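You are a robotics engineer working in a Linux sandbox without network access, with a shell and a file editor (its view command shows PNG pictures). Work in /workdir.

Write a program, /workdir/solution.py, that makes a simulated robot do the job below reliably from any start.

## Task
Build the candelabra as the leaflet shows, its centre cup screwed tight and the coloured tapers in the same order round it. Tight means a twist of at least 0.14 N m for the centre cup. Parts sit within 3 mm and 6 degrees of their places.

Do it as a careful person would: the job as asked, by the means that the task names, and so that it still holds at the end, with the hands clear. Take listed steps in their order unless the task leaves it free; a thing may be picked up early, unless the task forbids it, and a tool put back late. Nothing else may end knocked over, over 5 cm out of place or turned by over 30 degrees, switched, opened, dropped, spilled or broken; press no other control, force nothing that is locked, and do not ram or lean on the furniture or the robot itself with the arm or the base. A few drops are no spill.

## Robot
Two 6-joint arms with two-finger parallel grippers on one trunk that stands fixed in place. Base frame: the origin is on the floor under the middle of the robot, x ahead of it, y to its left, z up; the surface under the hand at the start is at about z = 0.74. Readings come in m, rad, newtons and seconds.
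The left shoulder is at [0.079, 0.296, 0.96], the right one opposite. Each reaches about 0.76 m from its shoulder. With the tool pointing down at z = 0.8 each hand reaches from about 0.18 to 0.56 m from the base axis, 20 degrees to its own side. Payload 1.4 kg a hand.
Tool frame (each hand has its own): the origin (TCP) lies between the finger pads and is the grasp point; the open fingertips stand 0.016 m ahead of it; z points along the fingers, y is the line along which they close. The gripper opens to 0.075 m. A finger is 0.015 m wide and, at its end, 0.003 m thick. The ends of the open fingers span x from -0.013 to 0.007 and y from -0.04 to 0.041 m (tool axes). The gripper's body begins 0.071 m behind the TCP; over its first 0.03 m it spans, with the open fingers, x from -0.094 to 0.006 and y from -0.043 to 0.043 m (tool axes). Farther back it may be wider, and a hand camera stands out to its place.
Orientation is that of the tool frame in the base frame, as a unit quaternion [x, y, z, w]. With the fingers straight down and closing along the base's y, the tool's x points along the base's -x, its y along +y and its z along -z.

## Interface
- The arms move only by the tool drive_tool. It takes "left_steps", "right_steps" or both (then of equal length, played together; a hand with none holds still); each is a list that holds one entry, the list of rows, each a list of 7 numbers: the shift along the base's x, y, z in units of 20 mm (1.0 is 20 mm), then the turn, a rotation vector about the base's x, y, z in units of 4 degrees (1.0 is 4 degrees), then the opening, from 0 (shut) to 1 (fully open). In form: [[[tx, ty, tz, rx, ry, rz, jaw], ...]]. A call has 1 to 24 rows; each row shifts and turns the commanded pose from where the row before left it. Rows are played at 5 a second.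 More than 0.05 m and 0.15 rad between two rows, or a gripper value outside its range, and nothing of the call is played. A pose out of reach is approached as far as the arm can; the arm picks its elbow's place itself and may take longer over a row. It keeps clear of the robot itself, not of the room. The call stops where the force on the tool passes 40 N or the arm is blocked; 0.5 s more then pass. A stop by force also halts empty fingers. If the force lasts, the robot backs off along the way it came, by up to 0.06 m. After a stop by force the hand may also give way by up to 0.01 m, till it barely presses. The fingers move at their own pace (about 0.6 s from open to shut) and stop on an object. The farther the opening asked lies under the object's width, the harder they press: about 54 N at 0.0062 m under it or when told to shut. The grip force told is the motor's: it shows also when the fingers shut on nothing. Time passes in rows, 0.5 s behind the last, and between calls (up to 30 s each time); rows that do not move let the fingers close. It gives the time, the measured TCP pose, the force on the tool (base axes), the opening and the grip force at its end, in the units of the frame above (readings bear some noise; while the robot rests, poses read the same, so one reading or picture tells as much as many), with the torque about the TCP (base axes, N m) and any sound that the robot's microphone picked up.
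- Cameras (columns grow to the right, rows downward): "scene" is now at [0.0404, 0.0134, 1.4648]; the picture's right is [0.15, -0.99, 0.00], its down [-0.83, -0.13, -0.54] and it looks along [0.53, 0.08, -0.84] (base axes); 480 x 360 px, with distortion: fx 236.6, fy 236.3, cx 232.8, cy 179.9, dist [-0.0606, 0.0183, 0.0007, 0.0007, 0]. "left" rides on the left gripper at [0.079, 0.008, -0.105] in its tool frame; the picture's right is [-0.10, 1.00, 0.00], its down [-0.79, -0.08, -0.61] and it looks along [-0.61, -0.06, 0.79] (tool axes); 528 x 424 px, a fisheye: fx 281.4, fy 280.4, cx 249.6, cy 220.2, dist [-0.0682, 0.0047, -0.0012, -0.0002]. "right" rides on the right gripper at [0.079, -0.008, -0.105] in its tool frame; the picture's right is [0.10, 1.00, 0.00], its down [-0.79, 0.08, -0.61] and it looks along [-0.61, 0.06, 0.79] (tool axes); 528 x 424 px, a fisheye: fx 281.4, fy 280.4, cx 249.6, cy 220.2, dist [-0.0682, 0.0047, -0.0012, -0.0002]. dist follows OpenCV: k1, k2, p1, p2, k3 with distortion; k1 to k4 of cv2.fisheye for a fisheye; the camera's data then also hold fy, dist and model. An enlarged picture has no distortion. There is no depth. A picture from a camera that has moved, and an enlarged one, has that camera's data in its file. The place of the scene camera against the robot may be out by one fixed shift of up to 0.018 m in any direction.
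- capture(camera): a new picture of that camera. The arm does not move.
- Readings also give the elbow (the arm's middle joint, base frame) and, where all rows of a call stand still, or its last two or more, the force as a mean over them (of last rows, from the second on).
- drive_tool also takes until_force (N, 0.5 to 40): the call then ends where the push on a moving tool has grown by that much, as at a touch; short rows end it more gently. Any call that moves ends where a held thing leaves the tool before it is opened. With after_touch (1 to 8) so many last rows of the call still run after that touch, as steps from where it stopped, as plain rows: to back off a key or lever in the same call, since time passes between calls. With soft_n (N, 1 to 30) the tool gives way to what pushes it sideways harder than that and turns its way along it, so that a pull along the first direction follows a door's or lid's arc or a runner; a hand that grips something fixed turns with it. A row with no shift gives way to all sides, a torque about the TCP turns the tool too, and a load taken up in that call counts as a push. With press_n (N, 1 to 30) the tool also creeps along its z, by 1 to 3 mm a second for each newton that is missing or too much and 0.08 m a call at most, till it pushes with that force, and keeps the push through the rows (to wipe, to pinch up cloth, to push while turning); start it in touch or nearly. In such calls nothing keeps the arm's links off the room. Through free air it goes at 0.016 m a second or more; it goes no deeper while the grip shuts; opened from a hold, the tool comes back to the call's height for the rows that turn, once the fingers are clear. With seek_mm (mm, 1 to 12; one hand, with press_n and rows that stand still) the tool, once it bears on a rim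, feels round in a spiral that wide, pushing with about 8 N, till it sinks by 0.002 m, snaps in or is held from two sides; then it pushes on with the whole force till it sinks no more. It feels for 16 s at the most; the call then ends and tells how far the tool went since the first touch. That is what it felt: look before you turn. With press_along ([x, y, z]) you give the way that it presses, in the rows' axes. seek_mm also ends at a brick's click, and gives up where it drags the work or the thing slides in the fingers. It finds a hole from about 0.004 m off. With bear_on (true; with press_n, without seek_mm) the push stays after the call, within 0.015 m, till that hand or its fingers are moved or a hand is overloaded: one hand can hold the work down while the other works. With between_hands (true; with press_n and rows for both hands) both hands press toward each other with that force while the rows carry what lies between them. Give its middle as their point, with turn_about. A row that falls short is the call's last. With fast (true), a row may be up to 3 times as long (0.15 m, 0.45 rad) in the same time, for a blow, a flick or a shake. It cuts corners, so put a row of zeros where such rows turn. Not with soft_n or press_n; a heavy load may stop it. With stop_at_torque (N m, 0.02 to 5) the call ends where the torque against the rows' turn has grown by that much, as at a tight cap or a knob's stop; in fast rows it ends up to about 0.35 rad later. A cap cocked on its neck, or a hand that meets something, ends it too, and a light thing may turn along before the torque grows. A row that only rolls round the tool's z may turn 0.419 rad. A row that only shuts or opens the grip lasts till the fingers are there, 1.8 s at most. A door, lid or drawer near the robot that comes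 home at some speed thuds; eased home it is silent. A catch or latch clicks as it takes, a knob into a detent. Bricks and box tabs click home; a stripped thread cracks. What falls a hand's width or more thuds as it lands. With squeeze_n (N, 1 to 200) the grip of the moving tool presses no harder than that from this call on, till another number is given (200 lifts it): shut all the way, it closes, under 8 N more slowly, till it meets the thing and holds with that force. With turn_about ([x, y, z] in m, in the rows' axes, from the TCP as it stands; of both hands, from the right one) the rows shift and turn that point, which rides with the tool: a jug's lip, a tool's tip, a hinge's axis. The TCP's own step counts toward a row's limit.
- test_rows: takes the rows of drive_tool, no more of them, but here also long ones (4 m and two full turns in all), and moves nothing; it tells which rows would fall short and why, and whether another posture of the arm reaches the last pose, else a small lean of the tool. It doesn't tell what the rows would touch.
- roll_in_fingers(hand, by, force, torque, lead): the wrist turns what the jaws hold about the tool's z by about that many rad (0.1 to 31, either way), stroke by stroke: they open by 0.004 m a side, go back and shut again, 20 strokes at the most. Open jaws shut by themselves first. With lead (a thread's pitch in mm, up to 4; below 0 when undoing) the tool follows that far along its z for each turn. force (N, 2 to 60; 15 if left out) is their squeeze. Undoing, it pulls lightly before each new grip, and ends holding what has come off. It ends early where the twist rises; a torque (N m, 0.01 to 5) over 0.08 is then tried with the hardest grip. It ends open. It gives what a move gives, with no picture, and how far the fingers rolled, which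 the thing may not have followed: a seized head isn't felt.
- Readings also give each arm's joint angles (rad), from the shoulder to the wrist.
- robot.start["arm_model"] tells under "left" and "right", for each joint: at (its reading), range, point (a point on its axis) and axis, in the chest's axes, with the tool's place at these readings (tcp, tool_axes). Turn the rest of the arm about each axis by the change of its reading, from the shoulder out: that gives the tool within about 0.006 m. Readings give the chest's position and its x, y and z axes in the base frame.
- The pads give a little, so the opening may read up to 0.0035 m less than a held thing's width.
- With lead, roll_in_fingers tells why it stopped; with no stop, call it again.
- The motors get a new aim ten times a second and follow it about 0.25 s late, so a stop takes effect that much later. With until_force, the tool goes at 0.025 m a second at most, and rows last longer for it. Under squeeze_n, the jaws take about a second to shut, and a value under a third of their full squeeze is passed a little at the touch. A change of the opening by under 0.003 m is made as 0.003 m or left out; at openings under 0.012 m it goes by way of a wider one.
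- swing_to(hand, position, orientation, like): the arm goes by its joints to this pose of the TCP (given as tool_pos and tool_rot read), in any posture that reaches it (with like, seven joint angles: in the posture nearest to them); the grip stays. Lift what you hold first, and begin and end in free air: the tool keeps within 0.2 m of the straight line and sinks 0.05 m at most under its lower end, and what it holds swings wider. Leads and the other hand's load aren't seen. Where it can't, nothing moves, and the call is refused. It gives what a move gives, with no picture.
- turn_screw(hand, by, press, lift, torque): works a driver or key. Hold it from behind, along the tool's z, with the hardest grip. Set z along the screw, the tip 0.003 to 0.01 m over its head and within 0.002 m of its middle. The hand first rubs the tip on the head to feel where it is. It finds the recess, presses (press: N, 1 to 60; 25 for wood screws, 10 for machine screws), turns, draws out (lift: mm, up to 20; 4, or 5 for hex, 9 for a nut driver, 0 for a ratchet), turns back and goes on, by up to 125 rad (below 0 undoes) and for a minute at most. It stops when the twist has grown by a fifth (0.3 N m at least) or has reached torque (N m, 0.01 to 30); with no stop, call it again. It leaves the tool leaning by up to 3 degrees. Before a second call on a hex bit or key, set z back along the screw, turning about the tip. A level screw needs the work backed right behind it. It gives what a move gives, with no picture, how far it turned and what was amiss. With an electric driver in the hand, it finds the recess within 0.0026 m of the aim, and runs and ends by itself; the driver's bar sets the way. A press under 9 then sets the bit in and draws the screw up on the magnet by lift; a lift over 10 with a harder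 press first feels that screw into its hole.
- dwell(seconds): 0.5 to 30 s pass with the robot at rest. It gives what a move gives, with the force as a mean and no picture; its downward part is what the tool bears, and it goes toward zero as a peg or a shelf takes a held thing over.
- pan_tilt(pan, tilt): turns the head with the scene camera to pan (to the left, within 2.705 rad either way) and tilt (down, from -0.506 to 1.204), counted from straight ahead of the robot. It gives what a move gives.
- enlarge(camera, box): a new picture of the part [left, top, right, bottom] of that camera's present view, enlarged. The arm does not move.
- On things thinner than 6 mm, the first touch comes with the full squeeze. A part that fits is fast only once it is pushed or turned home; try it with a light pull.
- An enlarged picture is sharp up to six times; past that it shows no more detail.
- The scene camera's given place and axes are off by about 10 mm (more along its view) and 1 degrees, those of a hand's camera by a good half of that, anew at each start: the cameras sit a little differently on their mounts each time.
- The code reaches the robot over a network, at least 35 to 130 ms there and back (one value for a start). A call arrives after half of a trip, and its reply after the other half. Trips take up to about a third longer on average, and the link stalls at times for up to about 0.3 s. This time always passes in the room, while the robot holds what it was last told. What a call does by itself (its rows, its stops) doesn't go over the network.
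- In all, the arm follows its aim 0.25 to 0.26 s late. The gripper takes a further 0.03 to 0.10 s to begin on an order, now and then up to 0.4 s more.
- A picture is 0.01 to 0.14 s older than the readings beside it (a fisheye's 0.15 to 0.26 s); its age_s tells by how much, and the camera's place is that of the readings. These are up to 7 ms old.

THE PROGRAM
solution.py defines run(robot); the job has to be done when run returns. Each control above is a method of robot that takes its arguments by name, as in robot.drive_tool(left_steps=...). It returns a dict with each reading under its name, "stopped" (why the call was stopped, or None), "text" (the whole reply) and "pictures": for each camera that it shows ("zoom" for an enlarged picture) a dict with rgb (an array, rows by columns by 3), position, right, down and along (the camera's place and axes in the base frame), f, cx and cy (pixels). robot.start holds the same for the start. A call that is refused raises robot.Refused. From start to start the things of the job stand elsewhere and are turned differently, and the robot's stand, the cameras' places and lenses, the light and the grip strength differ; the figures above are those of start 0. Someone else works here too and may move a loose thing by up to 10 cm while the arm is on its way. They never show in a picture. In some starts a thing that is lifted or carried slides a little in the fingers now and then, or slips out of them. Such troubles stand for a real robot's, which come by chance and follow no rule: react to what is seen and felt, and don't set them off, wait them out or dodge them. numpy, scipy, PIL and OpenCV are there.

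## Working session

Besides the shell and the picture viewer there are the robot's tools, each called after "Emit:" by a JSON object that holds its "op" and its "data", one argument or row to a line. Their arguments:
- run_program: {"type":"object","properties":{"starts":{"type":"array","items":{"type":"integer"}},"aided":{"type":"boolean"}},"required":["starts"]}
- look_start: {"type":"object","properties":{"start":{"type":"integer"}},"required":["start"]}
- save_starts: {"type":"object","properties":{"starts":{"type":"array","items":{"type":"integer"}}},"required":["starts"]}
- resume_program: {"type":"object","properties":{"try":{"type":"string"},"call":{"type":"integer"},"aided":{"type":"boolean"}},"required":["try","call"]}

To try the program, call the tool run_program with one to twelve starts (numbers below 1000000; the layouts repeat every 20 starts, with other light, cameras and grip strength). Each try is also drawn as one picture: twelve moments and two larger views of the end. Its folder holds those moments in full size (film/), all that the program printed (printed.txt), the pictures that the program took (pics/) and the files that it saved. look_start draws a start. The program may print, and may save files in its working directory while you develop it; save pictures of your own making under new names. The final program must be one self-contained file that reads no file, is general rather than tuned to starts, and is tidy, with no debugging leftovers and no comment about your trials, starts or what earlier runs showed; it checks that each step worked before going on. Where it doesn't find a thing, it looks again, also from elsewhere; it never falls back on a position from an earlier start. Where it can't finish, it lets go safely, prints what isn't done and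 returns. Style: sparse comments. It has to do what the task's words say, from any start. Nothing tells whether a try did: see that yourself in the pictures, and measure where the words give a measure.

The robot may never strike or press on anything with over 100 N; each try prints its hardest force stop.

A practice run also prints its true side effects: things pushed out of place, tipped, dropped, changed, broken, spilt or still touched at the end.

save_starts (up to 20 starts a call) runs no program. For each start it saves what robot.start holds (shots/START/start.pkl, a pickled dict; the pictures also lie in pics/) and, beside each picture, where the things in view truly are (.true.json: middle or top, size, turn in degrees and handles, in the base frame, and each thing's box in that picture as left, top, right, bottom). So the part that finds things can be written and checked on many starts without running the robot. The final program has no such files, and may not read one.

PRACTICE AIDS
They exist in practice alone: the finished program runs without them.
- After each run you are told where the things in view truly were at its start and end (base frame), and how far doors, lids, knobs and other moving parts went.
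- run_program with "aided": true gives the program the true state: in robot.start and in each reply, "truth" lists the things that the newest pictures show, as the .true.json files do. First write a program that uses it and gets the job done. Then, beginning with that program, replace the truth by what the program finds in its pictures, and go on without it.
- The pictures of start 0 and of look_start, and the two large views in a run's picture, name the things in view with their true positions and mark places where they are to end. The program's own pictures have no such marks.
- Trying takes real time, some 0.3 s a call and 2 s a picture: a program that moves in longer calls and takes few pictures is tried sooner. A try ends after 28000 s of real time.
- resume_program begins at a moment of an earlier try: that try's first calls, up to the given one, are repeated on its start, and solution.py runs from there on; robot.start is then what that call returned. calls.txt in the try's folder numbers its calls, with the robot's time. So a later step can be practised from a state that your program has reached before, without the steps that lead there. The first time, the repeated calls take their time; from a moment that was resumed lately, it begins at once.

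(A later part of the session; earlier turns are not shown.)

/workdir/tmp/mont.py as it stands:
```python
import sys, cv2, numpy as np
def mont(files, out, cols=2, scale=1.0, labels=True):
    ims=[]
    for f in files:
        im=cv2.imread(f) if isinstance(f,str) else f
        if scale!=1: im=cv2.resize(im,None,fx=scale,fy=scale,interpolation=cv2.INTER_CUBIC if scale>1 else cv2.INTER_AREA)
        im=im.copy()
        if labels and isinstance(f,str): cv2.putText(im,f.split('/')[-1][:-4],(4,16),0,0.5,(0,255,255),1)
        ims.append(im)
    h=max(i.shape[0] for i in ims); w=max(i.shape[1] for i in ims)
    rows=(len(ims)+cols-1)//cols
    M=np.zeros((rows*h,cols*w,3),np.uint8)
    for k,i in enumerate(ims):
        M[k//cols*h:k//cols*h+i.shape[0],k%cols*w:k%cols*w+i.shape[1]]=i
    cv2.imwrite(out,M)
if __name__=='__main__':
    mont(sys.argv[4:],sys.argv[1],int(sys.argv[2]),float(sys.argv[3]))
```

Emit:
{"op": "run_program", "data": {
  "starts": [40,41,42,43,44,45,46,47,48,49,50,51]
}}

```text
start 40: the program ran to its end; ended at 1178 s after 835 calls; force stops 0; side effects: none; picture: runs/018_start40/film.png
truly, at the start (base frame, m): candelabra foot middle [0.446, 0.162, 0.794], turned 50.0 degrees; candelabra arm middle [0.351, 0.454, 0.78], turned 98.0 degrees; candelabra arm middle [0.402, 0.462, 0.78], turned 98.0 degrees; candelabra arm middle [0.454, 0.469, 0.78], turned 98.0 degrees; candelabra arm middle [0.505, 0.477, 0.78], turned 98.0 degrees; candelabra arm middle [0.557, 0.484, 0.78], turned 98.0 degrees; drip dish middle [0.34, -0.047, 0.754], turned 91.0 degrees; blue taper middle [0.56, -0.165, 0.807], turned -90.0 degrees; drip dish middle [0.326, -0.139, 0.754], turned -1.0 degrees; teal taper middle [0.5, -0.097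, 0.807], turned -90.0 degrees; drip dish middle [0.505, -0.298, 0.752], turned 149.0 degrees; yellow taper middle [0.56, -0.233, 0.807], turned -90.0 degrees; drip dish middle [0.447, -0.03, 0.752], turned -70.0 degrees; orange taper middle [0.5, -0.233, 0.807], turned -90.0 degrees; drip dish middle [0.425, -0.165, 0.754], turned -90.0 degrees; pink taper middle [0.56, -0.097, 0.807], turned -90.0 degrees
truly, at the end (base frame, m): candelabra foot middle [0.355, 0.148, 0.794], turned 45.0 degrees; candelabra arm middle [0.292, 0.115, 0.839], turned -153.0 degrees; candelabra arm middle [0.305, 0.198, 0.839], turned 135.0 degrees; candelabra arm middle [0.367, 0.078, 0.839], turned -81.0 degrees; candelabra arm middle [0.387, 0.212, 0.839], turned 63.0 degrees; candelabra arm middle [0.426, 0.137, 0.839], turned -9.0 degrees; drip dish middle [0.463, 0.131, 0.858], turned -53.0 degrees; blue taper middle [0.465, 0.132, 0.909], turned -55.0 degrees; drip dish middle [0.405, 0.245, 0.858], turned 65.0 degrees; teal taper middle [0.405, 0.247, 0.909], turned -132.0 degrees; drip dish middle [0.355, 0.148, 0.887], turned 125.0 degrees; yellow taper middle [0.276, 0.225, 0.909], turned -74.0 degrees; drip dish middle [0.278, 0.224, 0.858], turned 155.0 degrees; orange taper middle [0.257, 0.097, 0.909], turned 29.0 degrees; drip dish middle [0.373, 0.04, 0.858], turned 91.0 degrees; pink taper middle [0.373, 0.039, 0.909], turned -80.0 degrees
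The candelabra is built.

start 41: the program ran to its end; ended at 978 s after 637 calls; force stops 0; side effects: none; picture: runs/018_start41/film.png
truly, at the start (base frame, m): candelabra foot middle [0.526, -0.028, 0.794], turned -1.0 degrees; candelabra arm middle [0.406, 0.278, 0.78], turned 95.0 degrees; candelabra arm middle [0.457, 0.283, 0.78], turned 95.0 degrees; candelabra arm middle [0.509, 0.287, 0.78], turned 95.0 degrees; candelabra arm middle [0.561, 0.291, 0.78], turned 95.0 degrees; candelabra arm middle [0.613, 0.295, 0.78], turned 95.0 degrees; drip dish middle [0.391, -0.236, 0.754], turned -93.0 degrees; blue taper middle [0.606, -0.333, 0.807], turned -93.0 degrees; drip dish middle [0.386, -0.321, 0.754], turned -93.0 degrees; teal taper middle [0.55, -0.262, 0.807], turned -93.0 degrees; drip dish middle [0.382, -0.406, 0.754], turned -93.0 degrees; yellow taper middle [0.602, -0.401, 0.807], turned -93.0 degrees; drip dish middle [0.476, -0.241, 0.754], turned -93.0 degrees; orange taper middle [0.542, -0.397, 0.807], turned -93.0 degrees; drip dish middle [0.471, -0.326, 0.754], turned -93.0 degrees; pink taper middle [0.609, -0.265, 0.807], turned -93.0 degrees
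truly, at the end (base frame, m): candelabra foot middle [0.406, -0.012, 0.794], turned 5.0 degrees; candelabra arm middle [0.336, 0.004, 0.839], turned 167.0 degrees; candelabra arm middle [0.369, -0.073, 0.839], turned -121.0 degrees; candelabra arm middle [0.455, 0.497, 0.755], turned 0.0 degrees; candelabra arm middle [0.4, 0.059, 0.839], turned 95.0 degrees; candelabra arm middle [0.471, 0.016, 0.839], turned 23.0 degrees; drip dish middle [0.391, -0.236, 0.754], turned -93.0 degrees; blue taper middle [0.606, -0.333, 0.807], turned -93.0 degrees; drip dish middle [0.386, -0.321, 0.754], turned -93.0 degrees; teal taper middle [0.55, -0.262, 0.807], turned -93.0 degrees; drip dish middle [0.382, -0.406, 0.754], turned -93.0 degrees; yellow taper middle [0.602, -0.401, 0.807], turned -93.0 degrees; drip dish middle [0.476, -0.241, 0.754], turned -93.0 degrees; orange taper middle [0.542, -0.397, 0.807], turned -93.0 degrees; drip dish middle [0.471, -0.326, 0.754], turned -93.0 degrees; pink taper middle [0.609, -0.265, 0.807], turned -93.0 degrees
Not done: arm not in place, centre cup not in place, dish not in place, dish not

start 42: the program ran to its end; ended at 1285 s after 873 calls; force stops 0; side effects: none; picture: runs/018_start42/film.png
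truly, at the start (base frame, m): candelabra foot middle [0.497, 0.048, 0.794], turned 27.0 degrees; candelabra arm middle [0.366, 0.442, 0.78], turned 90.0 degrees; candelabra arm middle [0.417, 0.443, 0.78], turned 90.0 degrees; candelabra arm middle [0.47, 0.443, 0.78], turned 90.0 degrees; candelabra arm middle [0.521, 0.443, 0.78], turned 90.0 degrees; candelabra arm middle [0.626, 0.385, 0.759], turned 100.0 degrees; drip dish middle [0.398, -0.119, 0.754], turned 98.0 degrees; blue taper middle [0.61, -0.22, 0.807], turned -91.0 degrees; drip dish middle [0.377, -0.244, 0.754], turned -50.0 degrees; teal taper middle [0.551, -0.151, 0.807], turned -91.0 degrees; drip dish middle [0.389, -0.35, 0.752], turned 20.0 degrees; yellow taper middle [0.608, -0.288, 0.807], turned -91.0 degrees; drip dish middle [0.477, -0.132, 0.754], turned -91.0 degrees; orange taper middle [0.548, -0.287, 0.807], turned -91.0 degrees; drip dish middle [0.475, -0.217, 0.754], turned -91.0 degrees; pink taper middle [0.611, -0.152, 0.807], turned -91.0 degrees
truly, at the end (base frame, m): candelabra foot middle [0.395, 0.05, 0.794], turned 36.0 degrees; candelabra arm middle [0.328, 0.027, 0.839], turned -162.0 degrees; candelabra arm middle [0.353, 0.107, 0.839], turned 126.0 degrees; candelabra arm middle [0.463, 0.028, 0.839], turned -18.0 degrees; candelabra arm middle [0.437, 0.108, 0.839], turned 54.0 degrees; candelabra arm middle [0.396, -0.021, 0.839], turned -90.0 degrees; drip dish middle [0.291, 0.016, 0.858], turned 107.0 degrees; blue taper middle [0.501, 0.016, 0.909], turned -48.0 degrees; drip dish middle [0.395, -0.06, 0.858], turned 81.0 degrees; teal taper middle [0.46, 0.139, 0.909], turned -81.0 degrees; drip dish middle [0.459, 0.139, 0.858], turned 129.0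 degrees; yellow taper middle [0.33, 0.139, 0.909], turned -39.0 degrees; drip dish middle [0.396, 0.05, 0.887], turned -61.0 degrees; orange taper middle [0.291, 0.015, 0.909], turned 19.0 degrees; drip dish middle [0.499, 0.016, 0.858], turned -40.0 degrees; pink taper middle [0.396, -0.061, 0.909], turned -106.0 degrees
The candelabra is built.

start 43: the program ran to its end; ended at 1338 s after 886 calls; force stops 0; side effects: none; picture: runs/018_start43/film.png
truly, at the start (base frame, m): candelabra foot middle [0.516, 0.082, 0.794], turned -45.0 degrees; candelabra arm middle [0.341, 0.357, 0.78], turned 90.0 degrees; candelabra arm middle [0.393, 0.357, 0.78], turned 90.0 degrees; candelabra arm middle [0.445, 0.357, 0.78], turned 90.0 degrees; candelabra arm middle [0.497, 0.357, 0.78], turned 90.0 degrees; candelabra arm middle [0.603, 0.405, 0.765], turned -83.0 degrees; drip dish middle [0.341, -0.136, 0.754], turned -5.0 degrees; blue taper middle [0.558, -0.276, 0.807], turned -93.0 degrees; drip dish middle [0.338, -0.263, 0.754], turned -93.0 degrees; teal taper middle [0.502, -0.205, 0.807], turned -93.0 degrees; drip dish middle [0.333, -0.348, 0.754], turned -93.0 degrees; yellow taper middle [0.554, -0.344, 0.807], turned -93.0 degrees; drip dish middle [0.428, -0.183, 0.754], turned -93.0 degrees; orange taper middle [0.494, -0.341, 0.807], turned -93.0 degrees; drip dish middle [0.423, -0.268, 0.754], turned -93.0 degrees; pink taper middle [0.562, -0.208, 0.807], turned -93.0 degrees
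truly, at the end (base frame, m): candelabra foot middle [0.355, 0.068, 0.794], turned -38.0 degrees; candelabra arm middle [0.398, 0.124, 0.839], turned 52.0 degrees; candelabra arm middle [0.314, 0.127, 0.839], turned 124.0 degrees; candelabra arm middle [0.422, 0.044, 0.839], turned -20.0 degrees; candelabra arm middle [0.286, 0.048, 0.839], turned -164.0 degrees; candelabra arm middle [0.352, -0.003, 0.839], turned -92.0 degrees; drip dish middle [0.422, 0.154, 0.858], turned -113.0 degrees; blue taper middle [0.249, 0.036, 0.909], turned 3.0 degrees; drip dish middle [0.251, 0.037, 0.858], turned -131.0 degrees; teal taper middle [0.351, -0.042, 0.909], turned -93.0 degrees; drip dish middle [0.352, -0.041, 0.858], turned 37.0 degrees; yellow taper middle [0.458, 0.031, 0.909], turned -65.0 degrees; drip dish middle [0.294, 0.159, 0.858], turned 14.0 degrees; orange taper middle [0.422, 0.155, 0.909], turned -7.0 degrees; drip dish middle [0.457, 0.032, 0.858], turned -50.0 degrees; pink taper middle [0.293, 0.16, 0.909], turned -25.0 degrees
The candelabra is built.

start 44: the program ran to its end; ended at 1236 s after 850 calls; force stops 0; side effects: none; picture: runs/018_start44/film.png
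truly, at the start (base frame, m): candelabra foot middle [0.501, 0.055, 0.794], turned -163.0 degrees; candelabra arm middle [0.593, 0.493, 0.765], turned 2.0 degrees; candelabra arm middle [0.443, 0.407, 0.78], turned 90.0 degrees; candelabra arm middle [0.495, 0.407, 0.78], turned 90.0 degrees; candelabra arm middle [0.547, 0.407, 0.78], turned 90.0 degrees; candelabra arm middle [0.599, 0.407, 0.78], turned 90.0 degrees; drip dish middle [0.389, -0.082, 0.753], turned 178.0 degrees; blue taper middle [0.61, -0.215, 0.807], turned -90.0 degrees; drip dish middle [0.376, -0.185, 0.754], turned -15.0 degrees; teal taper middle [0.55, -0.147, 0.807], turned -90.0 degrees; drip dish middle [0.491, -0.348, 0.753], turned 3.0 degrees; yellow taper middle [0.61, -0.283, 0.807], turned -90.0 degrees; drip dish middle [0.487, -0.138, 0.754], turned 39.0 degrees; orange taper middle [0.55, -0.283, 0.807], turned -90.0 degrees; drip dish middle [0.471, -0.266, 0.754], turned -66.0 degrees; pink taper middle [0.61, -0.147, 0.807], turned -90.0 degrees
truly, at the end (base frame, m): candelabra foot middle [0.398, 0.113, 0.794], turned 70.0 degrees; candelabra arm middle [0.331, 0.138, 0.839], turned 160.0 degrees; candelabra arm middle [0.466, 0.133, 0.839], turned 16.0 degrees; candelabra arm middle [0.354, 0.057, 0.839], turned -128.0 degrees; candelabra arm middle [0.437, 0.054, 0.839], turned -56.0 degrees; candelabra arm middle [0.4, 0.184, 0.839], turned 88.0 degrees; drip dish middle [0.401, 0.222, 0.858], turned 47.0 degrees; blue taper middle [0.504, 0.143, 0.909], turned -28.0 degrees; drip dish middle [0.502, 0.143, 0.858], turned -5.0 degrees; teal taper middle [0.402, 0.224, 0.909], turned -47.0 degrees; drip dish middle [0.459, 0.023, 0.858], turned 111.0 degrees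; yellow taper middle [0.294, 0.152, 0.909], turned -34.0 degrees; drip dish middle [0.295, 0.15, 0.858], turned 119.0 degrees; orange taper middle [0.33, 0.026, 0.909], turned -23.0 degrees; drip dish middle [0.33, 0.028, 0.858], turned 129.0 degrees; pink taper middle [0.46, 0.022, 0.909], turned -86.0 degrees
The candelabra is built.

start 45: the program ran to its end; ended at 1154 s after 789 calls; force stops 0; side effects: none; picture: runs/018_start45/film.png
truly, at the start (base frame, m): candelabra foot middle [0.459, 0.15, 0.794], turned -16.0 degrees; candelabra arm middle [0.335, 0.514, 0.78], turned 91.0 degrees; candelabra arm middle [0.527, 0.339, 0.759], turned 117.0 degrees; candelabra arm middle [0.439, 0.516, 0.78], turned 91.0 degrees; candelabra arm middle [0.491, 0.517, 0.78], turned 91.0 degrees; candelabra arm middle [0.543, 0.517, 0.78], turned 91.0 degrees; drip dish middle [0.334, 0.003, 0.754], turned -64.0 degrees; blue taper middle [0.56, -0.115, 0.807], turned -90.0 degrees; drip dish middle [0.329, -0.085, 0.754], turned 90.0 degrees; teal taper middle [0.5, -0.047, 0.807], turned -90.0 degrees; drip dish middle [0.34, -0.2, 0.754], turned -90.0 degrees; yellow taper middle [0.56, -0.183, 0.807], turned -90.0 degrees; drip dish middle [0.425, -0.03, 0.754], turned -90.0 degrees; orange taper middle [0.5, -0.183, 0.807], turned -90.0 degrees; drip dish middle [0.425, -0.115, 0.754], turned -90.0 degrees; pink taper middle [0.56, -0.047, 0.807], turned -90.0 degrees
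truly, at the end (base frame, m): candelabra foot middle [0.344, 0.182, 0.794], turned -16.0 degrees; candelabra arm middle [0.364, 0.25, 0.839], turned 74.0 degrees; candelabra arm middle [0.288, 0.138, 0.839], turned -142.0 degrees; candelabra arm middle [0.368, 0.115, 0.839], turned -70.0 degrees; candelabra arm middle [0.285, 0.222, 0.839], turned 146.0 degrees; candelabra arm middle [0.415, 0.184, 0.839], turned 2.0 degrees; drip dish middle [0.343, 0.182, 0.887], turned -76.0 degrees; blue taper middle [0.454, 0.185, 0.909], turned -29.0 degrees; drip dish middle [0.258, 0.114, 0.858], turned 127.0 degrees; teal taper middle [0.376, 0.288, 0.909], turned -136.0 degrees; drip dish middle [0.452, 0.186, 0.858], turned -74.0 degrees; yellow taper middle [0.252, 0.244, 0.909], turned -78.0 degrees; drip dish middle [0.374, 0.286, 0.858], turned 133.0 degrees; orange taper middle [0.257, 0.114, 0.909], turned -7.0 degrees; drip dish middle [0.254, 0.243, 0.858], turned -143.0 degrees; pink taper middle [0.382, 0.078, 0.909], turned -70.0 degrees
The candelabra is built.

start 46: the program ran to its end; ended at 1596 s after 1098 calls; force stops 0; side effects: none; picture: runs/018_start46/film.png
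truly, at the start (base frame, m): candelabra foot middle [0.506, 0.074, 0.794], turned 178.0 degrees; candelabra arm middle [0.339, 0.444, 0.78], turned 103.0 degrees; candelabra arm middle [0.389, 0.455, 0.78], turned 103.0 degrees; candelabra arm middle [0.44, 0.467, 0.78], turned 103.0 degrees; candelabra arm middle [0.49, 0.479, 0.78], turned 103.0 degrees; candelabra arm middle [0.541, 0.49, 0.78], turned 103.0 degrees; drip dish middle [0.34, -0.08, 0.754], turned -90.0 degrees; blue taper middle [0.56, -0.165, 0.807], turned -90.0 degrees; drip dish middle [0.34, -0.165, 0.754], turned -90.0 degrees; teal taper middle [0.5, -0.097, 0.807], turned -90.0 degrees; drip dish middle [0.4, -0.295, 0.753], turned -2.0 degrees; yellow taper middle [0.56, -0.233, 0.807], turned -90.0 degrees; drip dish middle [0.425, -0.08, 0.754], turned -90.0 degrees; orange taper middle [0.5, -0.233, 0.807], turned -90.0 degrees; drip dish middle [0.565, -0.294, 0.754], turned 16.0 degrees; pink taper middle [0.56, -0.097, 0.807], turned -90.0 degrees
truly, at the end (base frame, m): candelabra foot middle [0.349, 0.118, 0.794], turned 167.0 degrees; candelabra arm middle [0.41, 0.081, 0.839], turned -31.0 degrees; candelabra arm middle [0.403, 0.164, 0.839], turned 41.0 degrees; candelabra arm middle [0.321, 0.184, 0.839], turned 113.0 degrees; candelabra arm middle [0.332, 0.048, 0.839], turned -103.0 degrees; candelabra arm middle [0.278, 0.112, 0.839], turned -175.0 degrees; drip dish middle [0.307, 0.219, 0.858], turned 14.0 degrees; blue taper middle [0.443, 0.061, 0.909], turned -47.0 degrees; drip dish middle [0.324, 0.011, 0.858], turned -139.0 degrees; teal taper middle [0.432, 0.19, 0.909], turned -4.0 degrees; drip dish middle [0.441, 0.062, 0.858], turned 118.0 degrees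; yellow taper middle [0.306, 0.22, 0.909], turned -97.0 degrees; drip dish middle [0.431, 0.189, 0.858], turned -146.0 degrees; orange taper middle [0.239, 0.109, 0.909], turned -10.0 degrees; drip dish middle [0.24, 0.11, 0.858], turned 39.0 degrees; pink taper middle [0.324, 0.01, 0.909], turned -87.0 degrees
The candelabra is built.

start 47: the program ran to its end; ended at 1190 s after 788 calls; force stops 0; side effects: none; picture: runs/018_start47/film.png
truly, at the start (base frame, m): candelabra foot middle [0.49, 0.117, 0.794], turned 33.0 degrees; candelabra arm middle [0.278, 0.438, 0.753], turned 71.0 degrees; candelabra arm middle [0.418, 0.438, 0.78], turned 100.0 degrees; candelabra arm middle [0.469, 0.447, 0.78], turned 100.0 degrees; candelabra arm middle [0.521, 0.456, 0.78], turned 100.0 degrees; candelabra arm middle [0.572, 0.465, 0.78], turned 100.0 degrees; drip dish middle [0.333, -0.083, 0.753], turned 152.0 degrees; blue taper middle [0.558, -0.22, 0.807], turned -92.0 degrees; drip dish middle [0.34, -0.18, 0.754], turned -94.0 degrees; teal taper middle [0.5, -0.15, 0.807], turned -92.0 degrees; drip dish middle [0.548, -0.347, 0.754], turned 73.0 degrees; yellow taper middle [0.555, -0.287, 0.807], turned -92.0 degrees; drip dish middle [0.47, -0.094, 0.754], turned 172.0 degrees; orange taper middle [0.495, -0.286, 0.807], turned -92.0 degrees; drip dish middle [0.423, -0.215, 0.754], turned -92.0 degrees; pink taper middle [0.56, -0.152, 0.807], turned -92.0 degrees
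truly, at the end (base frame, m): candelabra foot middle [0.361, 0.121, 0.794], turned 21.0 degrees; candelabra arm middle [0.29, 0.117, 0.839], turned -177.0 degrees; candelabra arm middle [0.417, 0.166, 0.839], turned 39.0 degrees; candelabra arm middle [0.343, 0.052, 0.839], turned -105.0 degrees; candelabra arm middle [0.421, 0.082, 0.839], turned -33.0 degrees; candelabra arm middle [0.336, 0.187, 0.839], turned 111.0 degrees; drip dish middle [0.446, 0.189, 0.858], turned -4.0 degrees; blue taper middle [0.454, 0.061, 0.909], turned -63.0 degrees; drip dish middle [0.334, 0.016, 0.858], turned 86.0 degrees; teal taper middle [0.447, 0.191, 0.909], turned -5.0 degrees; drip dish middle [0.323, 0.223, 0.858], turned -100.0 degrees; yellow taper middle [0.322, 0.224, 0.909], turned -99.0 degrees; drip dish middle [0.253, 0.116, 0.858], turned -58.0 degrees; orange taper middle [0.251, 0.114, 0.909], turned 4.0 degrees; drip dish middle [0.453, 0.062, 0.858], turned -35.0 degrees; pink taper middle [0.334, 0.014, 0.909], turned -45.0 degrees
The candelabra is built.

start 48: the program ran to its end; ended at 1381 s after 1013 calls; force stops 0; side effects: none; picture: runs/018_start48/film.png
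truly, at the start (base frame, m): candelabra foot middle [0.525, 0.138, 0.794], turned -108.0 degrees; candelabra arm middle [0.265, 0.424, 0.753], turned 66.0 degrees; candelabra arm middle [0.406, 0.41, 0.78], turned 99.0 degrees; candelabra arm middle [0.458, 0.418, 0.78], turned 99.0 degrees; candelabra arm middle [0.509, 0.426, 0.78], turned 99.0 degrees; candelabra arm middle [0.561, 0.433, 0.78], turned 99.0 degrees; drip dish middle [0.33, -0.148, 0.754], turned -87.0 degrees; blue taper middle [0.554, -0.221, 0.807], turned -87.0 degrees; drip dish middle [0.335, -0.233, 0.754], turned -87.0 degrees; teal taper middle [0.491, -0.156, 0.807], turned -87.0 degrees; drip dish middle [0.339, -0.318, 0.754], turned -87.0 degrees; yellow taper middle [0.558, -0.289, 0.807], turned -87.0 degrees; drip dish middle [0.415, -0.143, 0.754], turned -87.0 degrees; orange taper middle [0.498, -0.292, 0.807], turned -87.0 degrees; drip dish middle [0.419, -0.228, 0.754], turned -87.0 degrees; pink taper middle [0.55, -0.153, 0.807], turned -87.0 degrees
truly, at the end (base frame, m): candelabra foot middle [0.357, 0.08, 0.794], turned -118.0 degrees; candelabra arm middle [0.286, 0.07, 0.839], turned -172.0 degrees; candelabra arm middle [0.345, 0.01, 0.839], turned -100.0 degrees; candelabra arm middle [0.326, 0.144, 0.839], turned 116.0 degrees; candelabra arm middle [0.408, 0.129, 0.839], turned 44.0 degrees; candelabra arm middle [0.42, 0.046, 0.839], turned -28.0 degrees; drip dish middle [0.435, 0.155, 0.858], turned -142.0 degrees; blue taper middle [0.455, 0.028, 0.909], turned -74.0 degrees; drip dish middle [0.338, -0.028, 0.858], turned -51.0 degrees; teal taper middle [0.436, 0.156, 0.909], turned -1.0 degrees; drip dish middle [0.25, 0.065, 0.858], turned 53.0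 degrees; yellow taper middle [0.308, 0.179, 0.909], turned -78.0 degrees; drip dish middle [0.309, 0.177, 0.858], turned -9.0 degrees; orange taper middle [0.248, 0.065, 0.909], turned 33.0 degrees; drip dish middle [0.453, 0.028, 0.858], turned -41.0 degrees; pink taper middle [0.338, -0.029, 0.909], turned -87.0 degrees
The candelabra is built.

start 49: the program ran to its end; ended at 1422 s after 906 calls; force stops 0; side effects: none; picture: runs/018_start49/film.png
truly, at the start (base frame, m): candelabra foot middle [0.442, 0.15, 0.794], turned 177.0 degrees; candelabra arm middle [0.357, 0.332, 0.759], turned 93.0 degrees; candelabra arm middle [0.386, 0.481, 0.78], turned 97.0 degrees; candelabra arm middle [0.437, 0.488, 0.78], turned 97.0 degrees; candelabra arm middle [0.489, 0.494, 0.78], turned 97.0 degrees; candelabra arm middle [0.541, 0.5, 0.78], turned 97.0 degrees; drip dish middle [0.34, -0.08, 0.754], turned -90.0 degrees; blue taper middle [0.56, -0.165, 0.807], turned -90.0 degrees; drip dish middle [0.34, -0.165, 0.754], turned -90.0 degrees; teal taper middle [0.5, -0.097, 0.807], turned -90.0 degrees; drip dish middle [0.33, -0.272, 0.754], turned -121.0 degrees; yellow taper middle [0.56, -0.233, 0.807], turned -90.0 degrees; drip dish middle [0.431, -0.052, 0.754], turned -178.0 degrees; orange taper middle [0.5, -0.233, 0.807], turned -90.0 degrees; drip dish middle [0.425, -0.165, 0.754], turned -90.0 degrees; pink taper middle [0.56, -0.097, 0.807], turned -90.0 degrees
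truly, at the end (base frame, m): candelabra foot middle [0.344, 0.124, 0.794], turned -170.0 degrees; candelabra arm middle [0.414, 0.114, 0.839], turned -8.0 degrees; candelabra arm middle [0.376, 0.188, 0.839], turned 64.0 degrees; candelabra arm middle [0.356, 0.054, 0.839], turned -80.0 degrees; candelabra arm middle [0.281, 0.092, 0.839], turned -153.0 degrees; candelabra arm middle [0.293, 0.174, 0.839], turned 135.0 degrees; drip dish middle [0.393, 0.223, 0.858], turned -27.0 degrees; blue taper middle [0.453, 0.108, 0.909], turned -38.0 degrees; drip dish middle [0.247, 0.074, 0.858], turned 26.0 degrees; teal taper middle [0.393, 0.223, 0.909], turned -148.0 degrees; drip dish middle [0.343, 0.125, 0.887], turned -135.0 degrees; yellow taper middle [0.265, 0.202, 0.909], turned -14.0 degrees; drip dish middle [0.452, 0.108, 0.858], turned 62.0 degrees; orange taper middle [0.245, 0.074, 0.909], turned 28.0 degrees; drip dish middle [0.266, 0.2, 0.858], turned 14.0 degrees; pink taper middle [0.362, 0.016, 0.909], turned -80.0 degrees
The candelabra is built.

start 50: the program ran to its end; ended at 1012 s after 720 calls; force stops 0; side effects: none; picture: runs/018_start50/film.png
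truly, at the start (base frame, m): candelabra foot middle [0.504, 0.072, 0.794], turned -59.0 degrees; candelabra arm middle [0.312, 0.412, 0.759], turned 94.0 degrees; candelabra arm middle [0.393, 0.407, 0.78], turned 90.0 degrees; candelabra arm middle [0.445, 0.407, 0.78], turned 90.0 degrees; candelabra arm middle [0.497, 0.407, 0.78], turned 90.0 degrees; candelabra arm middle [0.601, 0.267, 0.765], turned -101.0 degrees; drip dish middle [0.329, -0.099, 0.754], turned -56.0 degrees; blue taper middle [0.548, -0.222, 0.807], turned -92.0 degrees; drip dish middle [0.328, -0.214, 0.754], turned -92.0 degrees; teal taper middle [0.49, -0.152, 0.807], turned -92.0 degrees; drip dish middle [0.329, -0.316, 0.754], turned -131.0 degrees; yellow taper middle [0.545, -0.29, 0.807], turned -92.0 degrees; drip dish middle [0.416, -0.132, 0.754], turned -92.0 degrees; orange taper middle [0.485, -0.288, 0.807], turned -92.0 degrees; drip dish middle [0.413, -0.217, 0.754], turned -92.0 degrees; pink taper middle [0.55, -0.154, 0.807], turned -92.0 degrees
truly, at the end (base frame, m): candelabra foot middle [0.356, 0.092, 0.794], turned -60.0 degrees; candelabra arm middle [0.418, 0.128, 0.839], turned 30.0 degrees; candelabra arm middle [0.285, 0.099, 0.839], turned 174.0 degrees; candelabra arm middle [0.41, 0.045, 0.839], turned -42.0 degrees; candelabra arm middle [0.341, 0.162, 0.839], turned 102.0 degrees; candelabra arm middle [0.328, 0.027, 0.839], turned -114.0 degrees; drip dish middle [0.334, 0.198, 0.858], turned 45.0 degrees; blue taper middle [0.439, 0.019, 0.909], turned -72.0 degrees; drip dish middle [0.451, 0.147, 0.858], turned -61.0 degrees; teal taper middle [0.452, 0.148, 0.909], turned -15.0 degrees; drip dish middle [0.249, 0.103, 0.858], turned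 -91.0 degrees; yellow taper middle [0.333, 0.199, 0.909], turned -107.0 degrees; drip dish middle [0.313, -0.008, 0.858], turned -133.0 degrees; orange taper middle [0.247, 0.104, 0.909], turned -6.0 degrees; drip dish middle [0.357, 0.093, 0.887], turned -48.0 degrees; pink taper middle [0.312, -0.009, 0.909], turned -39.0 degrees
The candelabra is built.

start 51: the program ran to its end; ended at 315 s after 202 calls; force stops 0; side effects: none; picture: runs/018_start51/film.png
truly, at the start (base frame, m): candelabra foot middle [0.514, 0.079, 0.794], turned 34.0 degrees; candelabra arm middle [0.4, 0.48, 0.78], turned 74.0 degrees; candelabra arm middle [0.45, 0.466, 0.78], turned 74.0 degrees; candelabra arm middle [0.5, 0.451, 0.78], turned 74.0 degrees; candelabra arm middle [0.55, 0.437, 0.78], turned 74.0 degrees; candelabra arm middle [0.6, 0.422, 0.78], turned 74.0 degrees; drip dish middle [0.386, -0.105, 0.754], turned -64.0 degrees; blue taper middle [0.605, -0.218, 0.807], turned -92.0 degrees; drip dish middle [0.386, -0.21, 0.754], turned -92.0 degrees; teal taper middle [0.548, -0.148, 0.807], turned -92.0 degrees; drip dish middle [0.42, -0.343, 0.753], turned 31.0 degrees; yellow taper middle [0.603, -0.286, 0.807], turned -92.0 degrees; drip dish middle [0.474, -0.128, 0.754], turned -92.0 degrees; orange taper middle [0.543, -0.284, 0.807], turned -92.0 degrees; drip dish middle [0.462, -0.204, 0.754], turned 72.0 degrees; pink taper middle [0.608, -0.15, 0.807], turned -92.0 degrees
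truly, at the end (base frame, m): candelabra foot middle [0.411, 0.095, 0.794], turned 46.0 degrees; candelabra arm middle [0.4, 0.48, 0.78], turned 74.0 degrees; candelabra arm middle [0.45, 0.466, 0.78], turned 74.0 degrees; candelabra arm middle [0.5, 0.451, 0.78], turned 74.0 degrees; candelabra arm middle [0.55, 0.437, 0.78], turned 74.0 degrees; candelabra arm middle [0.6, 0.422, 0.78], turned 74.0 degrees; drip dish middle [0.386, -0.105, 0.754], turned -64.0 degrees; blue taper middle [0.605, -0.218, 0.807], turned -92.0 degrees; drip dish middle [0.386, -0.21, 0.754], turned -92.0 degrees; teal taper middle [0.548, -0.148, 0.807], turned -92.0 degrees; drip dish middle [0.42, -0.343, 0.753], turned 31.0 degrees; yellow taper middle [0.603, -0.286, 0.807], turned -92.0 degrees; drip dish middle [0.474, -0.128, 0.754], turned -92.0 degrees; orange taper middle [0.543, -0.284, 0.807], turned -92.0 degrees; drip dish middle [0.462, -0.204, 0.754], turned 72.0 degrees; pink taper middle [0.608, -0.15, 0.807], turned -92.0 degrees
Not done: arm not in place, arm not in place, arm not in place, arm not in place
```

```bash
cd /workdir; cp -r src tmp/src_018; for s in 41 51; do python3 dev/sm.py 018_start$s | cut -c1-700; done; grep -h PRINT runs/018_start*/log.txt | sed 's/ call.*//' | sort | uniq -c | sort -rn | cut -c1-170
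```

```text
018_start41 [leaflet can't be read.#19] [leaflet can't be read.#30] [leaflet can't be read.#41] [leaflet can't be read.#57] [leaflet can't be read.#71] [leaflet can't be read.#85] S19/0 s#94 LOST#96 [foot?.#96] S19/0 s#103 s#117 s#130 s#145 s#157 
 L arm t3 l30 m#182 (25 24 19 c19 26 15 r-0) ok 
 L arm t3 l20 m#227 (23 17 r1) ok 
 L arm t3 l20 m#259 (24 24 24 20 c15 r0) ok 
 L arm t3 l0 m#298 (23 24 19 c15 r-0) ok l#333 S16/4 l#355 S16/4 l#375 S19/4 l#402 S19/4 l#425 S19/4 l#449 S19/4 [fingers did not close on arm.#474] S19/4 l#489 S19/4 l#511 S17/4 l#533 S17/4 l#556 S17/4 l#579 S19/4 l#606 S19/4 l#630 [Not done: arm not in place, centre cup n#637]
018_start51 S19/0 s#15 s#27 s#39 s#53 s#65 s#79 s#91 s#106 s#118 s#133 s#145 s#160 s#175 s#187 [Not done: arm not in place, arm not in p#202]
     10 PRINT The candelabra is built.
      9 PRINT Trouble: the orange does not go in.
      6 PRINT Trouble: the leaflet can't be read.
      4 PRINT Trouble: the dish is not where it was expected.
      3 PRINT Trouble: the foot is not where it was expected.
      2 PRINT Trouble: the yellow is not where it was expected.
      1 PRINT Trouble: the right arm was stopped: stopped in row 10 (right hand): the held thing left the tool; the commanded pose is now the measured one.
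      1 PRINT Trouble: the left arm was stopped: stopped in row 6 (left hand): the held thing left the tool; the commanded pose is now the measured one.
      1 PRINT Trouble: the left arm was stopped: out of reach.
      1 PRINT Trouble: the fingers did not close on the arm.
      1 PRINT Trouble: the arm is not where it was expected.
      1 PRINT Trouble: the arm does not go in.
      1 PRINT Not done: arm not in place, centre cup not in place, dish not in place, dish not in place, dish not in place, dish not in place, dish not in place, dish not
      1 PRINT Not done: arm not in place, arm not in place, arm not in place, arm not in place, arm not in place, centre cup not in place, dish not in place, dish not in 
```

View /workdir/runs/018_start40/film.png

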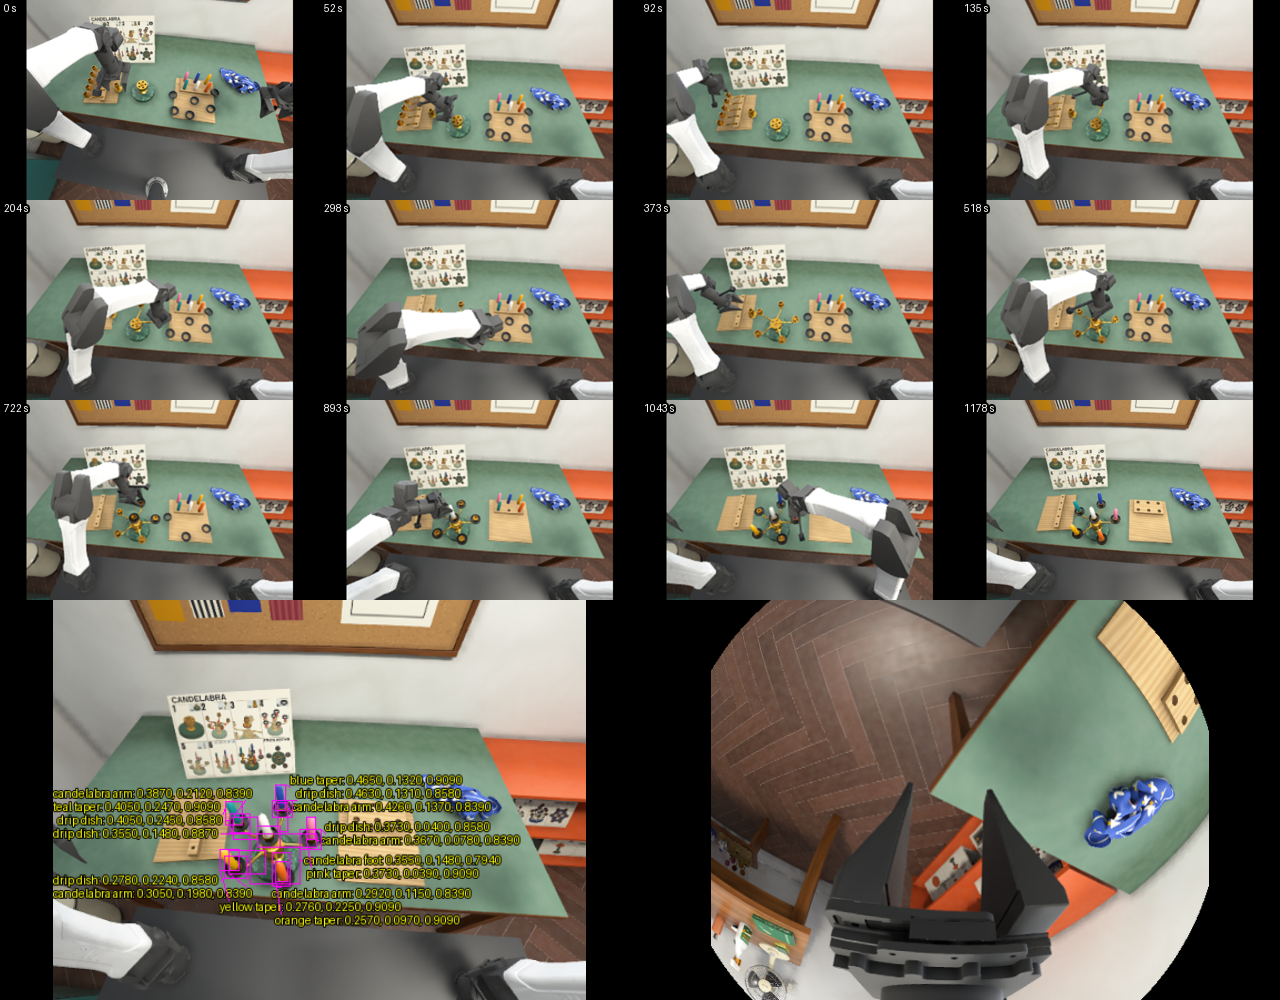

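```bash
cd /workdir; grep -vE "^   #.*drive_tool|route" runs/018_start51/log.txt | cut -c1-150 | head -32; echo; grep -vE "^   #.*drive_tool|route" runs/018_start41/log.txt | sed -n '/call 333/,/call 402/p' | cut -c1-150 | head -30; cat dev/devlib.py | head -60; cat dev/smoke.py
```

```text
   #7 pan_tilt t=11.2 l n=0 F=[0.9 0.7 -0.1] w=74.9  
   #8 capture t=0.0 l n=0 F=[] w=0.0  
SURVEY call 15 found 19 members 0 foot [0.513 0.085 0.740] 52  3s ['yellow', 'orange', 'pink', 'blue', 'teal']
>> slide_foot foot   call 15
>> take foot  call 15
LOOK #17 ok foot moved [-24.6 3.5 0.3] [-2.1 -4.5 -0.6] fo0.75/349 bo0.73/177 bo0.00/0 te0.67/14 di0.72/153 0.8s
LOOK #19 ok foot moved [-0.1 -4.4 0.1] [0.3 -0.1 -0.6] fo0.76/333 bo0.74/235 te0.87/116 bo0.00/0 di0.78/151 0.4s
LOOK #27 ok foot moved [0.3 2.3 -6.1] [-0.4 -0.6 -0.7] fo0.76/335 bo0.77/353 di0.75/159 bo0.00/0 di0.74/147 0.6s
>> slide_foot foot   call 27
>> take foot  call 27
LOOK #29 ok foot moved [2.0 0.5 0.6] [-0.2 0.0 -0.1] fo0.75/354 bo0.76/193 di0.71/159 bo0.00/0 di0.63/96 0.4s
LOOK #31 ok foot moved [-2.7 -0.6 1.3] [0.0 -0.1 0.2] fo0.74/342 bo0.78/233 di0.85/80 bo0.00/0 di0.77/72 0.4s
LOOK #39 ok foot moved [1.3 0.7 -2.8] [-0.4 -0.1 -0.1] fo0.75/333 bo0.77/253 bo0.00/0 di0.74/139 di0.65/98 0.3s
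>> slide_foot foot   call 39
>> take foot  call 39
LOOK #41 ok foot moved [0.9 -1.3 1.6] [0.2 0.0 -0.1] fo0.75/352 bo0.76/270 bo0.00/0 di0.71/156 di0.69/112 0.3s
LOOK #43 ok foot moved [-2.5 -0.1 1.0] [-0.0 -0.1 0.3] fo0.75/343 bo0.78/220 bo0.00/0 di0.84/71 di0.78/80 0.3s
LOOK #53 ok foot moved [4.8 -0.1 -3.7] [-0.2 0.1 -0.3] fo0.76/327 bo0.78/283 bo0.00/0 di0.75/156 di0.71/80 0.5s
>> slide_foot foot   call 53
>> take foot  call 53
LOOK #55 ok foot moved [1.0 -0.8 1.4] [0.3 -0.0 -0.2] fo0.75/352 bo0.77/269 bo0.00/0 di0.72/137 di0.74/113 0.3s
LOOK #57 ok foot moved [-2.8 -0.0 1.0] [-0.2 -0.1 0.3] fo0.75/342 bo0.79/193 bo0.00/0 di0.84/64 di0.80/86 0.3s
LOOK #65 ok foot moved [2.5 0.2 -1.4] [-0.0 0.0 -0.3] fo0.76/329 bo0.75/248 bo0.00/0 di0.73/146 di0.76/113 0.4s
>> slide_foot foot   call 65
>> take foot  call 65
LOOK #67 ok foot moved [1.3 -0.9 1.6] [0.3 -0.0 -0.1] fo0.74/352 bo0.78/249 bo0.00/0 di0.73/141 di0.73/111 0.4s
LOOK #69 ok foot moved [-2.9 0.1 0.3] [-0.2 -0.0 0.2] fo0.74/343 bo0.80/172 bo0.00/0 di0.72/67 di0.77/67 0.3s
LOOK #79 ok foot moved [1.4 1.0 -0.7] [-0.0 -0.0 -0.3] fo0.76/330 bo0.76/207 bo0.00/0 di0.74/156 di0.74/105 0.4s
>> slide_foot foot   call 79
>> take foot  call 79
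LOOK #81 ok foot moved [1.1 0.2 0.6] [-0.0 0.1 0.0] fo0.75/353 bo0.79/224 bo0.00/0 di0.75/134 di0.76/74 0.4s
LOOK #83 ok foot moved [-2.0 -1.7 2.0] [0.1 -0.1 0.1] fo0.74/338 bo0.81/173 bo0.00/0 di0.82/76 di0.77/74 0.4s

>> lay_down  call 333
LOOK #335 ok arm moved [0.2 0.1 0.8] [-0.3 0.0 0.4] held [0.2 0.1 0.8] [-0.3 0.0 0.4] ar0.76/275 bo0.00/0 0.1s
   #341 pan_tilt t=442.0 l n=0 F=[0.0 0.6 1.1] w=45.6  
   #342 capture t=0.0 l n=0 F=[] w=0.0  
SURVEY call 348 found 16 members 4 foot [0.414 -0.004 0.740] 23  5s ['yellow', 'orange', 'pink', 'blue', 'teal']
   next_move none
>> take arm   call 348
LOOK #350 ok arm moved [-2.6 1.4 2.7] [-1.3 0.2 0.5] ar0.74/286 bo0.00/0 bo0.00/0 0.1s
LOOK #352 ok arm moved [-0.7 -0.3 -0.1] [0.1 0.6 -0.1] ar0.73/284 bo0.00/0 ar0.00/0 bo0.00/0 0.1s
>> lay_down  call 355
LOOK #357 ok arm moved [-1.5 0.0 0.9] [0.2 -1.3 -0.1] held [-1.5 0.0 0.9] [0.2 -1.3 -0.1] ar0.63/263 bo0.77/235 ce0.71/162 ar0.64/214 ar0.72/262 1.4s
SURVEY call 368 found 16 members 4 foot [0.413 -0.004 0.740] 23  7s ['yellow', 'orange', 'pink', 'blue', 'teal']
   next_move none
>> take arm   call 368
LOOK #370 ok arm moved [-4.4 0.7 -0.3] [0.6 -0.4 0.3] ar0.65/345 bo0.00/0 ce0.00/0 0.1s
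LOOK #372 ok arm moved [0.2 1.1 1.9] [-0.3 0.6 0.1] ar0.67/333 bo0.00/0 0.1s
>> lay_down  call 375
LOOK #377 ok arm moved [-0.7 1.4 -2.5] [1.4 0.9 0.9] held [-0.7 1.4 -2.5] [1.4 0.9 0.9] ar0.73/284 bo0.73/240 ce0.00/0 ar0.00/0 ar0.00/0 0.2s
   #383 pan_tilt t=522.9 l n=0 F=[1.4 -0.2 -1.0] w=45.6  
   #384 capture t=0.0 l n=0 F=[] w=0.0  
SURVEY call 393 found 19 members 4 foot [0.412 -0.005 0.740] 23  7s ['yellow', 'orange', 'pink', 'blue', 'teal']
   next_move none
>> take arm   call 393
LOOK #395 ok arm moved [-3.6 0.2 6.7] [-2.0 0.5 0.2] ar0.74/281 bo0.68/90 ar0.00/0 bo0.00/0 0.2s
LOOK #397 ok arm moved [-1.0 1.0 -0.1] [0.3 0.1 0.2] ar0.70/273 bo0.73/174 ar0.00/0 ar0.00/0 ar0.00/0 0.2s
>> lay_down  call 402
import glob, pickle, time, sys, os
os.environ['OPENBLAS_NUM_THREADS']='1'
for _f in sorted(glob.glob('/workdir/src/*.py')):
    exec(compile(open(_f).read(), _f, 'exec'))
sys.path.insert(0,'/workdir/tmp')
from mont import mont
np.set_printoptions(precision=4, suppress=True, linewidth=170)
def zooms(run):
    L=pickle.load(open(glob.glob(f'/workdir/runs/{run}*/log.pkl')[0],'rb')); out=[]; last={}
    for n,k,r,t in L:
        last={**last,**{a:b for a,b in r.items() if a!='pictures'}}
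        if 'zoom' in r['pictures']: out.append((k['camera'],r['pictures']['zoom'],last))
    return L[0][2],out
def stated(d):
    c=Body('cam',None,Picture.stated_pose(d)); return Picture(d,c,np.eye(4))
def overlay(pic, bodies, hiding=(), scale=2, crop=True, pad=14):
    im=cv2.resize(pic.rgb[...,::-1],None,fx=scale,fy=scale,interpolation=cv2.INTER_CUBIC); allp=[]
    for b in bodies:
        if not in_sight(pic,b): continue
        e=Edges(pic,b,[o for o in list(bodies)+list(hiding) if in_sight(pic,o)],900)
        if not len(e.local): continue
        px,_,_=e.view(); allp.append(px)
        for p,s,k in zip(px,e.side,e.kind):
            q=((p+0.5)*scale-0.5)*16
            cv2.circle(im,(int(q[0]),int(q[1])),14,(255,0,255) if s else (255,255,0) if k==HOLE else (255,40,0),-1,cv2.LINE_AA,4)
    if crop and allp:
        a=np.vstack(allp); lo=np.maximum(a.min(0)-pad,0)*scale; hi=(a.max(0)+pad)*scale
        im=im[int(lo[1]):int(hi[1]),int(lo[0]):int(hi[0])]
    return im
def pack(ims,out,W=1900):
    rows=[[]]; 
    for im in ims:
        im=im[:,:W]
        if rows[-1] and sum(i.shape[1] for i in rows[-1])+im.shape[1]>W: rows.append([])
        rows[-1].append(im)
    w=max(sum(i.shape[1] for i in r) for r in rows)
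    M=np.zeros((sum(max(i.shape[0] for i in r) for r in rows),w,3),np.uint8); y=0
    for r in rows:
        x=0
        for i in r: M[y:y+i.shape[0],x:x+i.shape[1]]=i; x+=i.shape[1]
        y+=max(i.shape[0] for i in r)
    cv2.imwrite(out,M)
import json
def truth(k): return json.load(open(glob.glob(f'/workdir/shots/{k%20}/pics/*scene.true.json')[0]))['things']
def survey_data(k):
    d=pickle.load(open(f'/workdir/runs/007_start{k}/survey.pkl','rb'))
    class R: start=d['start']
    link=Link(R); room=Room(link); m=d['mosaic']; room.head.T=m['T'].copy(); room.stated=m['T'].copy()
    m={**m,'rgb':np.clip(m['rgb']*colour_gain(d['whole'][0]),0,255).astype(np.uint8)}
    return d,link,room,Picture(m,room.head,np.eye(4))
K12=[2,3,4,5,8,9,10,13,14,16,17,19]
def surveyed(k):
    f=f'/workdir/tmp/sv{k}.pkl'
    d,link,room,pic=survey_data(k)
    s=Survey(room,pic); s.boards(); card=s.leaflet(); s.candelabra(Body('foot',FOOT,np.eye(4)),[]); s.racked_arms(); s.stood_tapers()
    s.hunt({'arm':(ARM,5),'centre cup':(CENTRE_CUP,1)}); s.hunt({'dish':(DISH,6)})
    room.parts=s.found; room.fixtures=[card]+s.clutter()
    return link,room,[Hand(link,x) for x in HANDS]
def rundir(r): return sorted(glob.glob(f'/workdir/runs/{r}*'),key=len)[0]
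def load_pic(f):
import sys; sys.path.insert(0,'/workdir/dev')
exec(open('/workdir/dev/devlib.py').read())
def smoke(k,verbose=False):
    d,_,_,pic0=survey_data(k)
    class Robot:
        class Refused(Exception): pass
        start=d['start']
        def __init__(s): s.r=dict(s.start); s.cmd={}; s.t=0; s.n=0; s.tw=0; s.rows=0
        def drive_tool(s,**kw):
            side='left' if 'left_steps' in kw else 'right'; h=[w.hand for w in job.workers if w.hand.side==side][0]
            T=s.cmd.get(side,h.chain.place(h.q)); rows=kw[side+'_steps'][0]; s.n+=1; s.t+=0.7+.2*len(rows); q=h.q.copy()
            for r in rows:
                st=np.array(r[:6])*np.repeat([.02,4*DEG],3)
                if norm(st[:3])>.05 or norm(st[3:])>.15: raise s.Refused('row')
                T=nudged(T,st); a=h.chain.solve(T)[0]; q=np.clip(q,a-h.PLAY,a+h.PLAY)
            s.cmd[side]=T; A=h.chain.place(q); j=np.array(s.r[side+'_joint angles']); j[h.chain.moving]=q
            w=rows[-1][6]*.075 or s.want
            s.tw+= 'stop_at_torque' in kw
            s.r.update({side+'_joint angles':j,side+'_tool_pos':A[:3,3],side+'_tool_rot':Rotation.from_matrix(A[:3,:3]).as_quat(),side+'_gripper_width':w,side+'_torque':[0,0,.5*(s.tw>8)],'stopped':None,'text':'','pictures':{}})
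            return dict(s.r)
    R=Robot(); job=Job(R); log=[]
    g=Worker.grasp
    def grasp(self,part,hold,kind): R.want=kind.width; log.append('~'*(kind is FLANGE_KIND)); return g(self,part,hold,kind)
    job.room.mosaic=lambda: Picture({'rgb':pic0.rgb,'f':pic0.f[0],'cx':pic0.centre[0],'cy':pic0.centre[1]},job.room.head,np.eye(4))
    job.room.head.T=pic0.T.copy(); job.room.turn_head=lambda *a:None
    for w in job.workers:
        w.hand.calibrate=lambda:True
        def look(target,point=None,twice=False,w=w):
            R.t+=1.5; R.n+=1
            if target.on and target.on is not w.hand.body: target.T=target.on.T@target.seat
        w.look=look; w.grasp=lambda p,h,k,w=w:grasp(w,p,h,k)
    def leaf(card):
        for p,n in zip(job.tapers,['teal','yellow','orange','pink','blue']): p.name=n
    job.read_leaflet=leaf; sv=job.survey; first=[1]
    def survey(g):
        if first:
            first.pop(); sv(g)
            if os.environ.get('FOOT'): job.foot.T=job.foot.seat=shifted(job.foot.T,np.array([.0,.0,0]))
        else:
            for w in job.workers: w.park()
    job.survey=survey; nm=job.next_move
    def next_move(l,e):
        r=nm(l,e); log.append('* ' if not r else r[0].hand.side[0].upper()+r[1].name[0]+'%.0f:%.0f '%(18-tilt_of(r[3].T@r[2])/DEG/10,10*job.planner.moves(r[0].hand,[r[1]],[r[3]])[0].max())); return r
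    for w in job.workers:
        def slide(foot,hold,goal,w=w): log.append('F%.0f '%(between(foot.T,goal)[5]/DEG)); return Worker.slide_foot(w,foot,hold,goal)
        w.slide_foot=slide
    job.next_move=next_move
    rt=job.planner.route; stats=[]
    def route(h,goal):
        t=time.time(); p=rt(h,goal); P=np.vstack([h.q,p]); stats.append((time.time()-t,len(p),abs(np.diff(P,axis=0)).max(1).sum()/(abs(P[0]-P[-1]).max()+.1))); return p
    job.planner.route=route
    out=[]; globals()['print']=lambda *a: out.append(' '.join(map(str,a))[:70])
    t=time.time()
    try: job.run()
    finally: del globals()['print']
    print(k,'%.0fs sim %.0f calls %d'%(time.time()-t,R.t,R.n),job.foot.p[:2],''.join(log),list(dict.fromkeys(out)),np.max(stats,0).round(1),flush=True); return job
if __name__=='__main__':
    for k in map(int,sys.argv[1:]): smoke(k)
```

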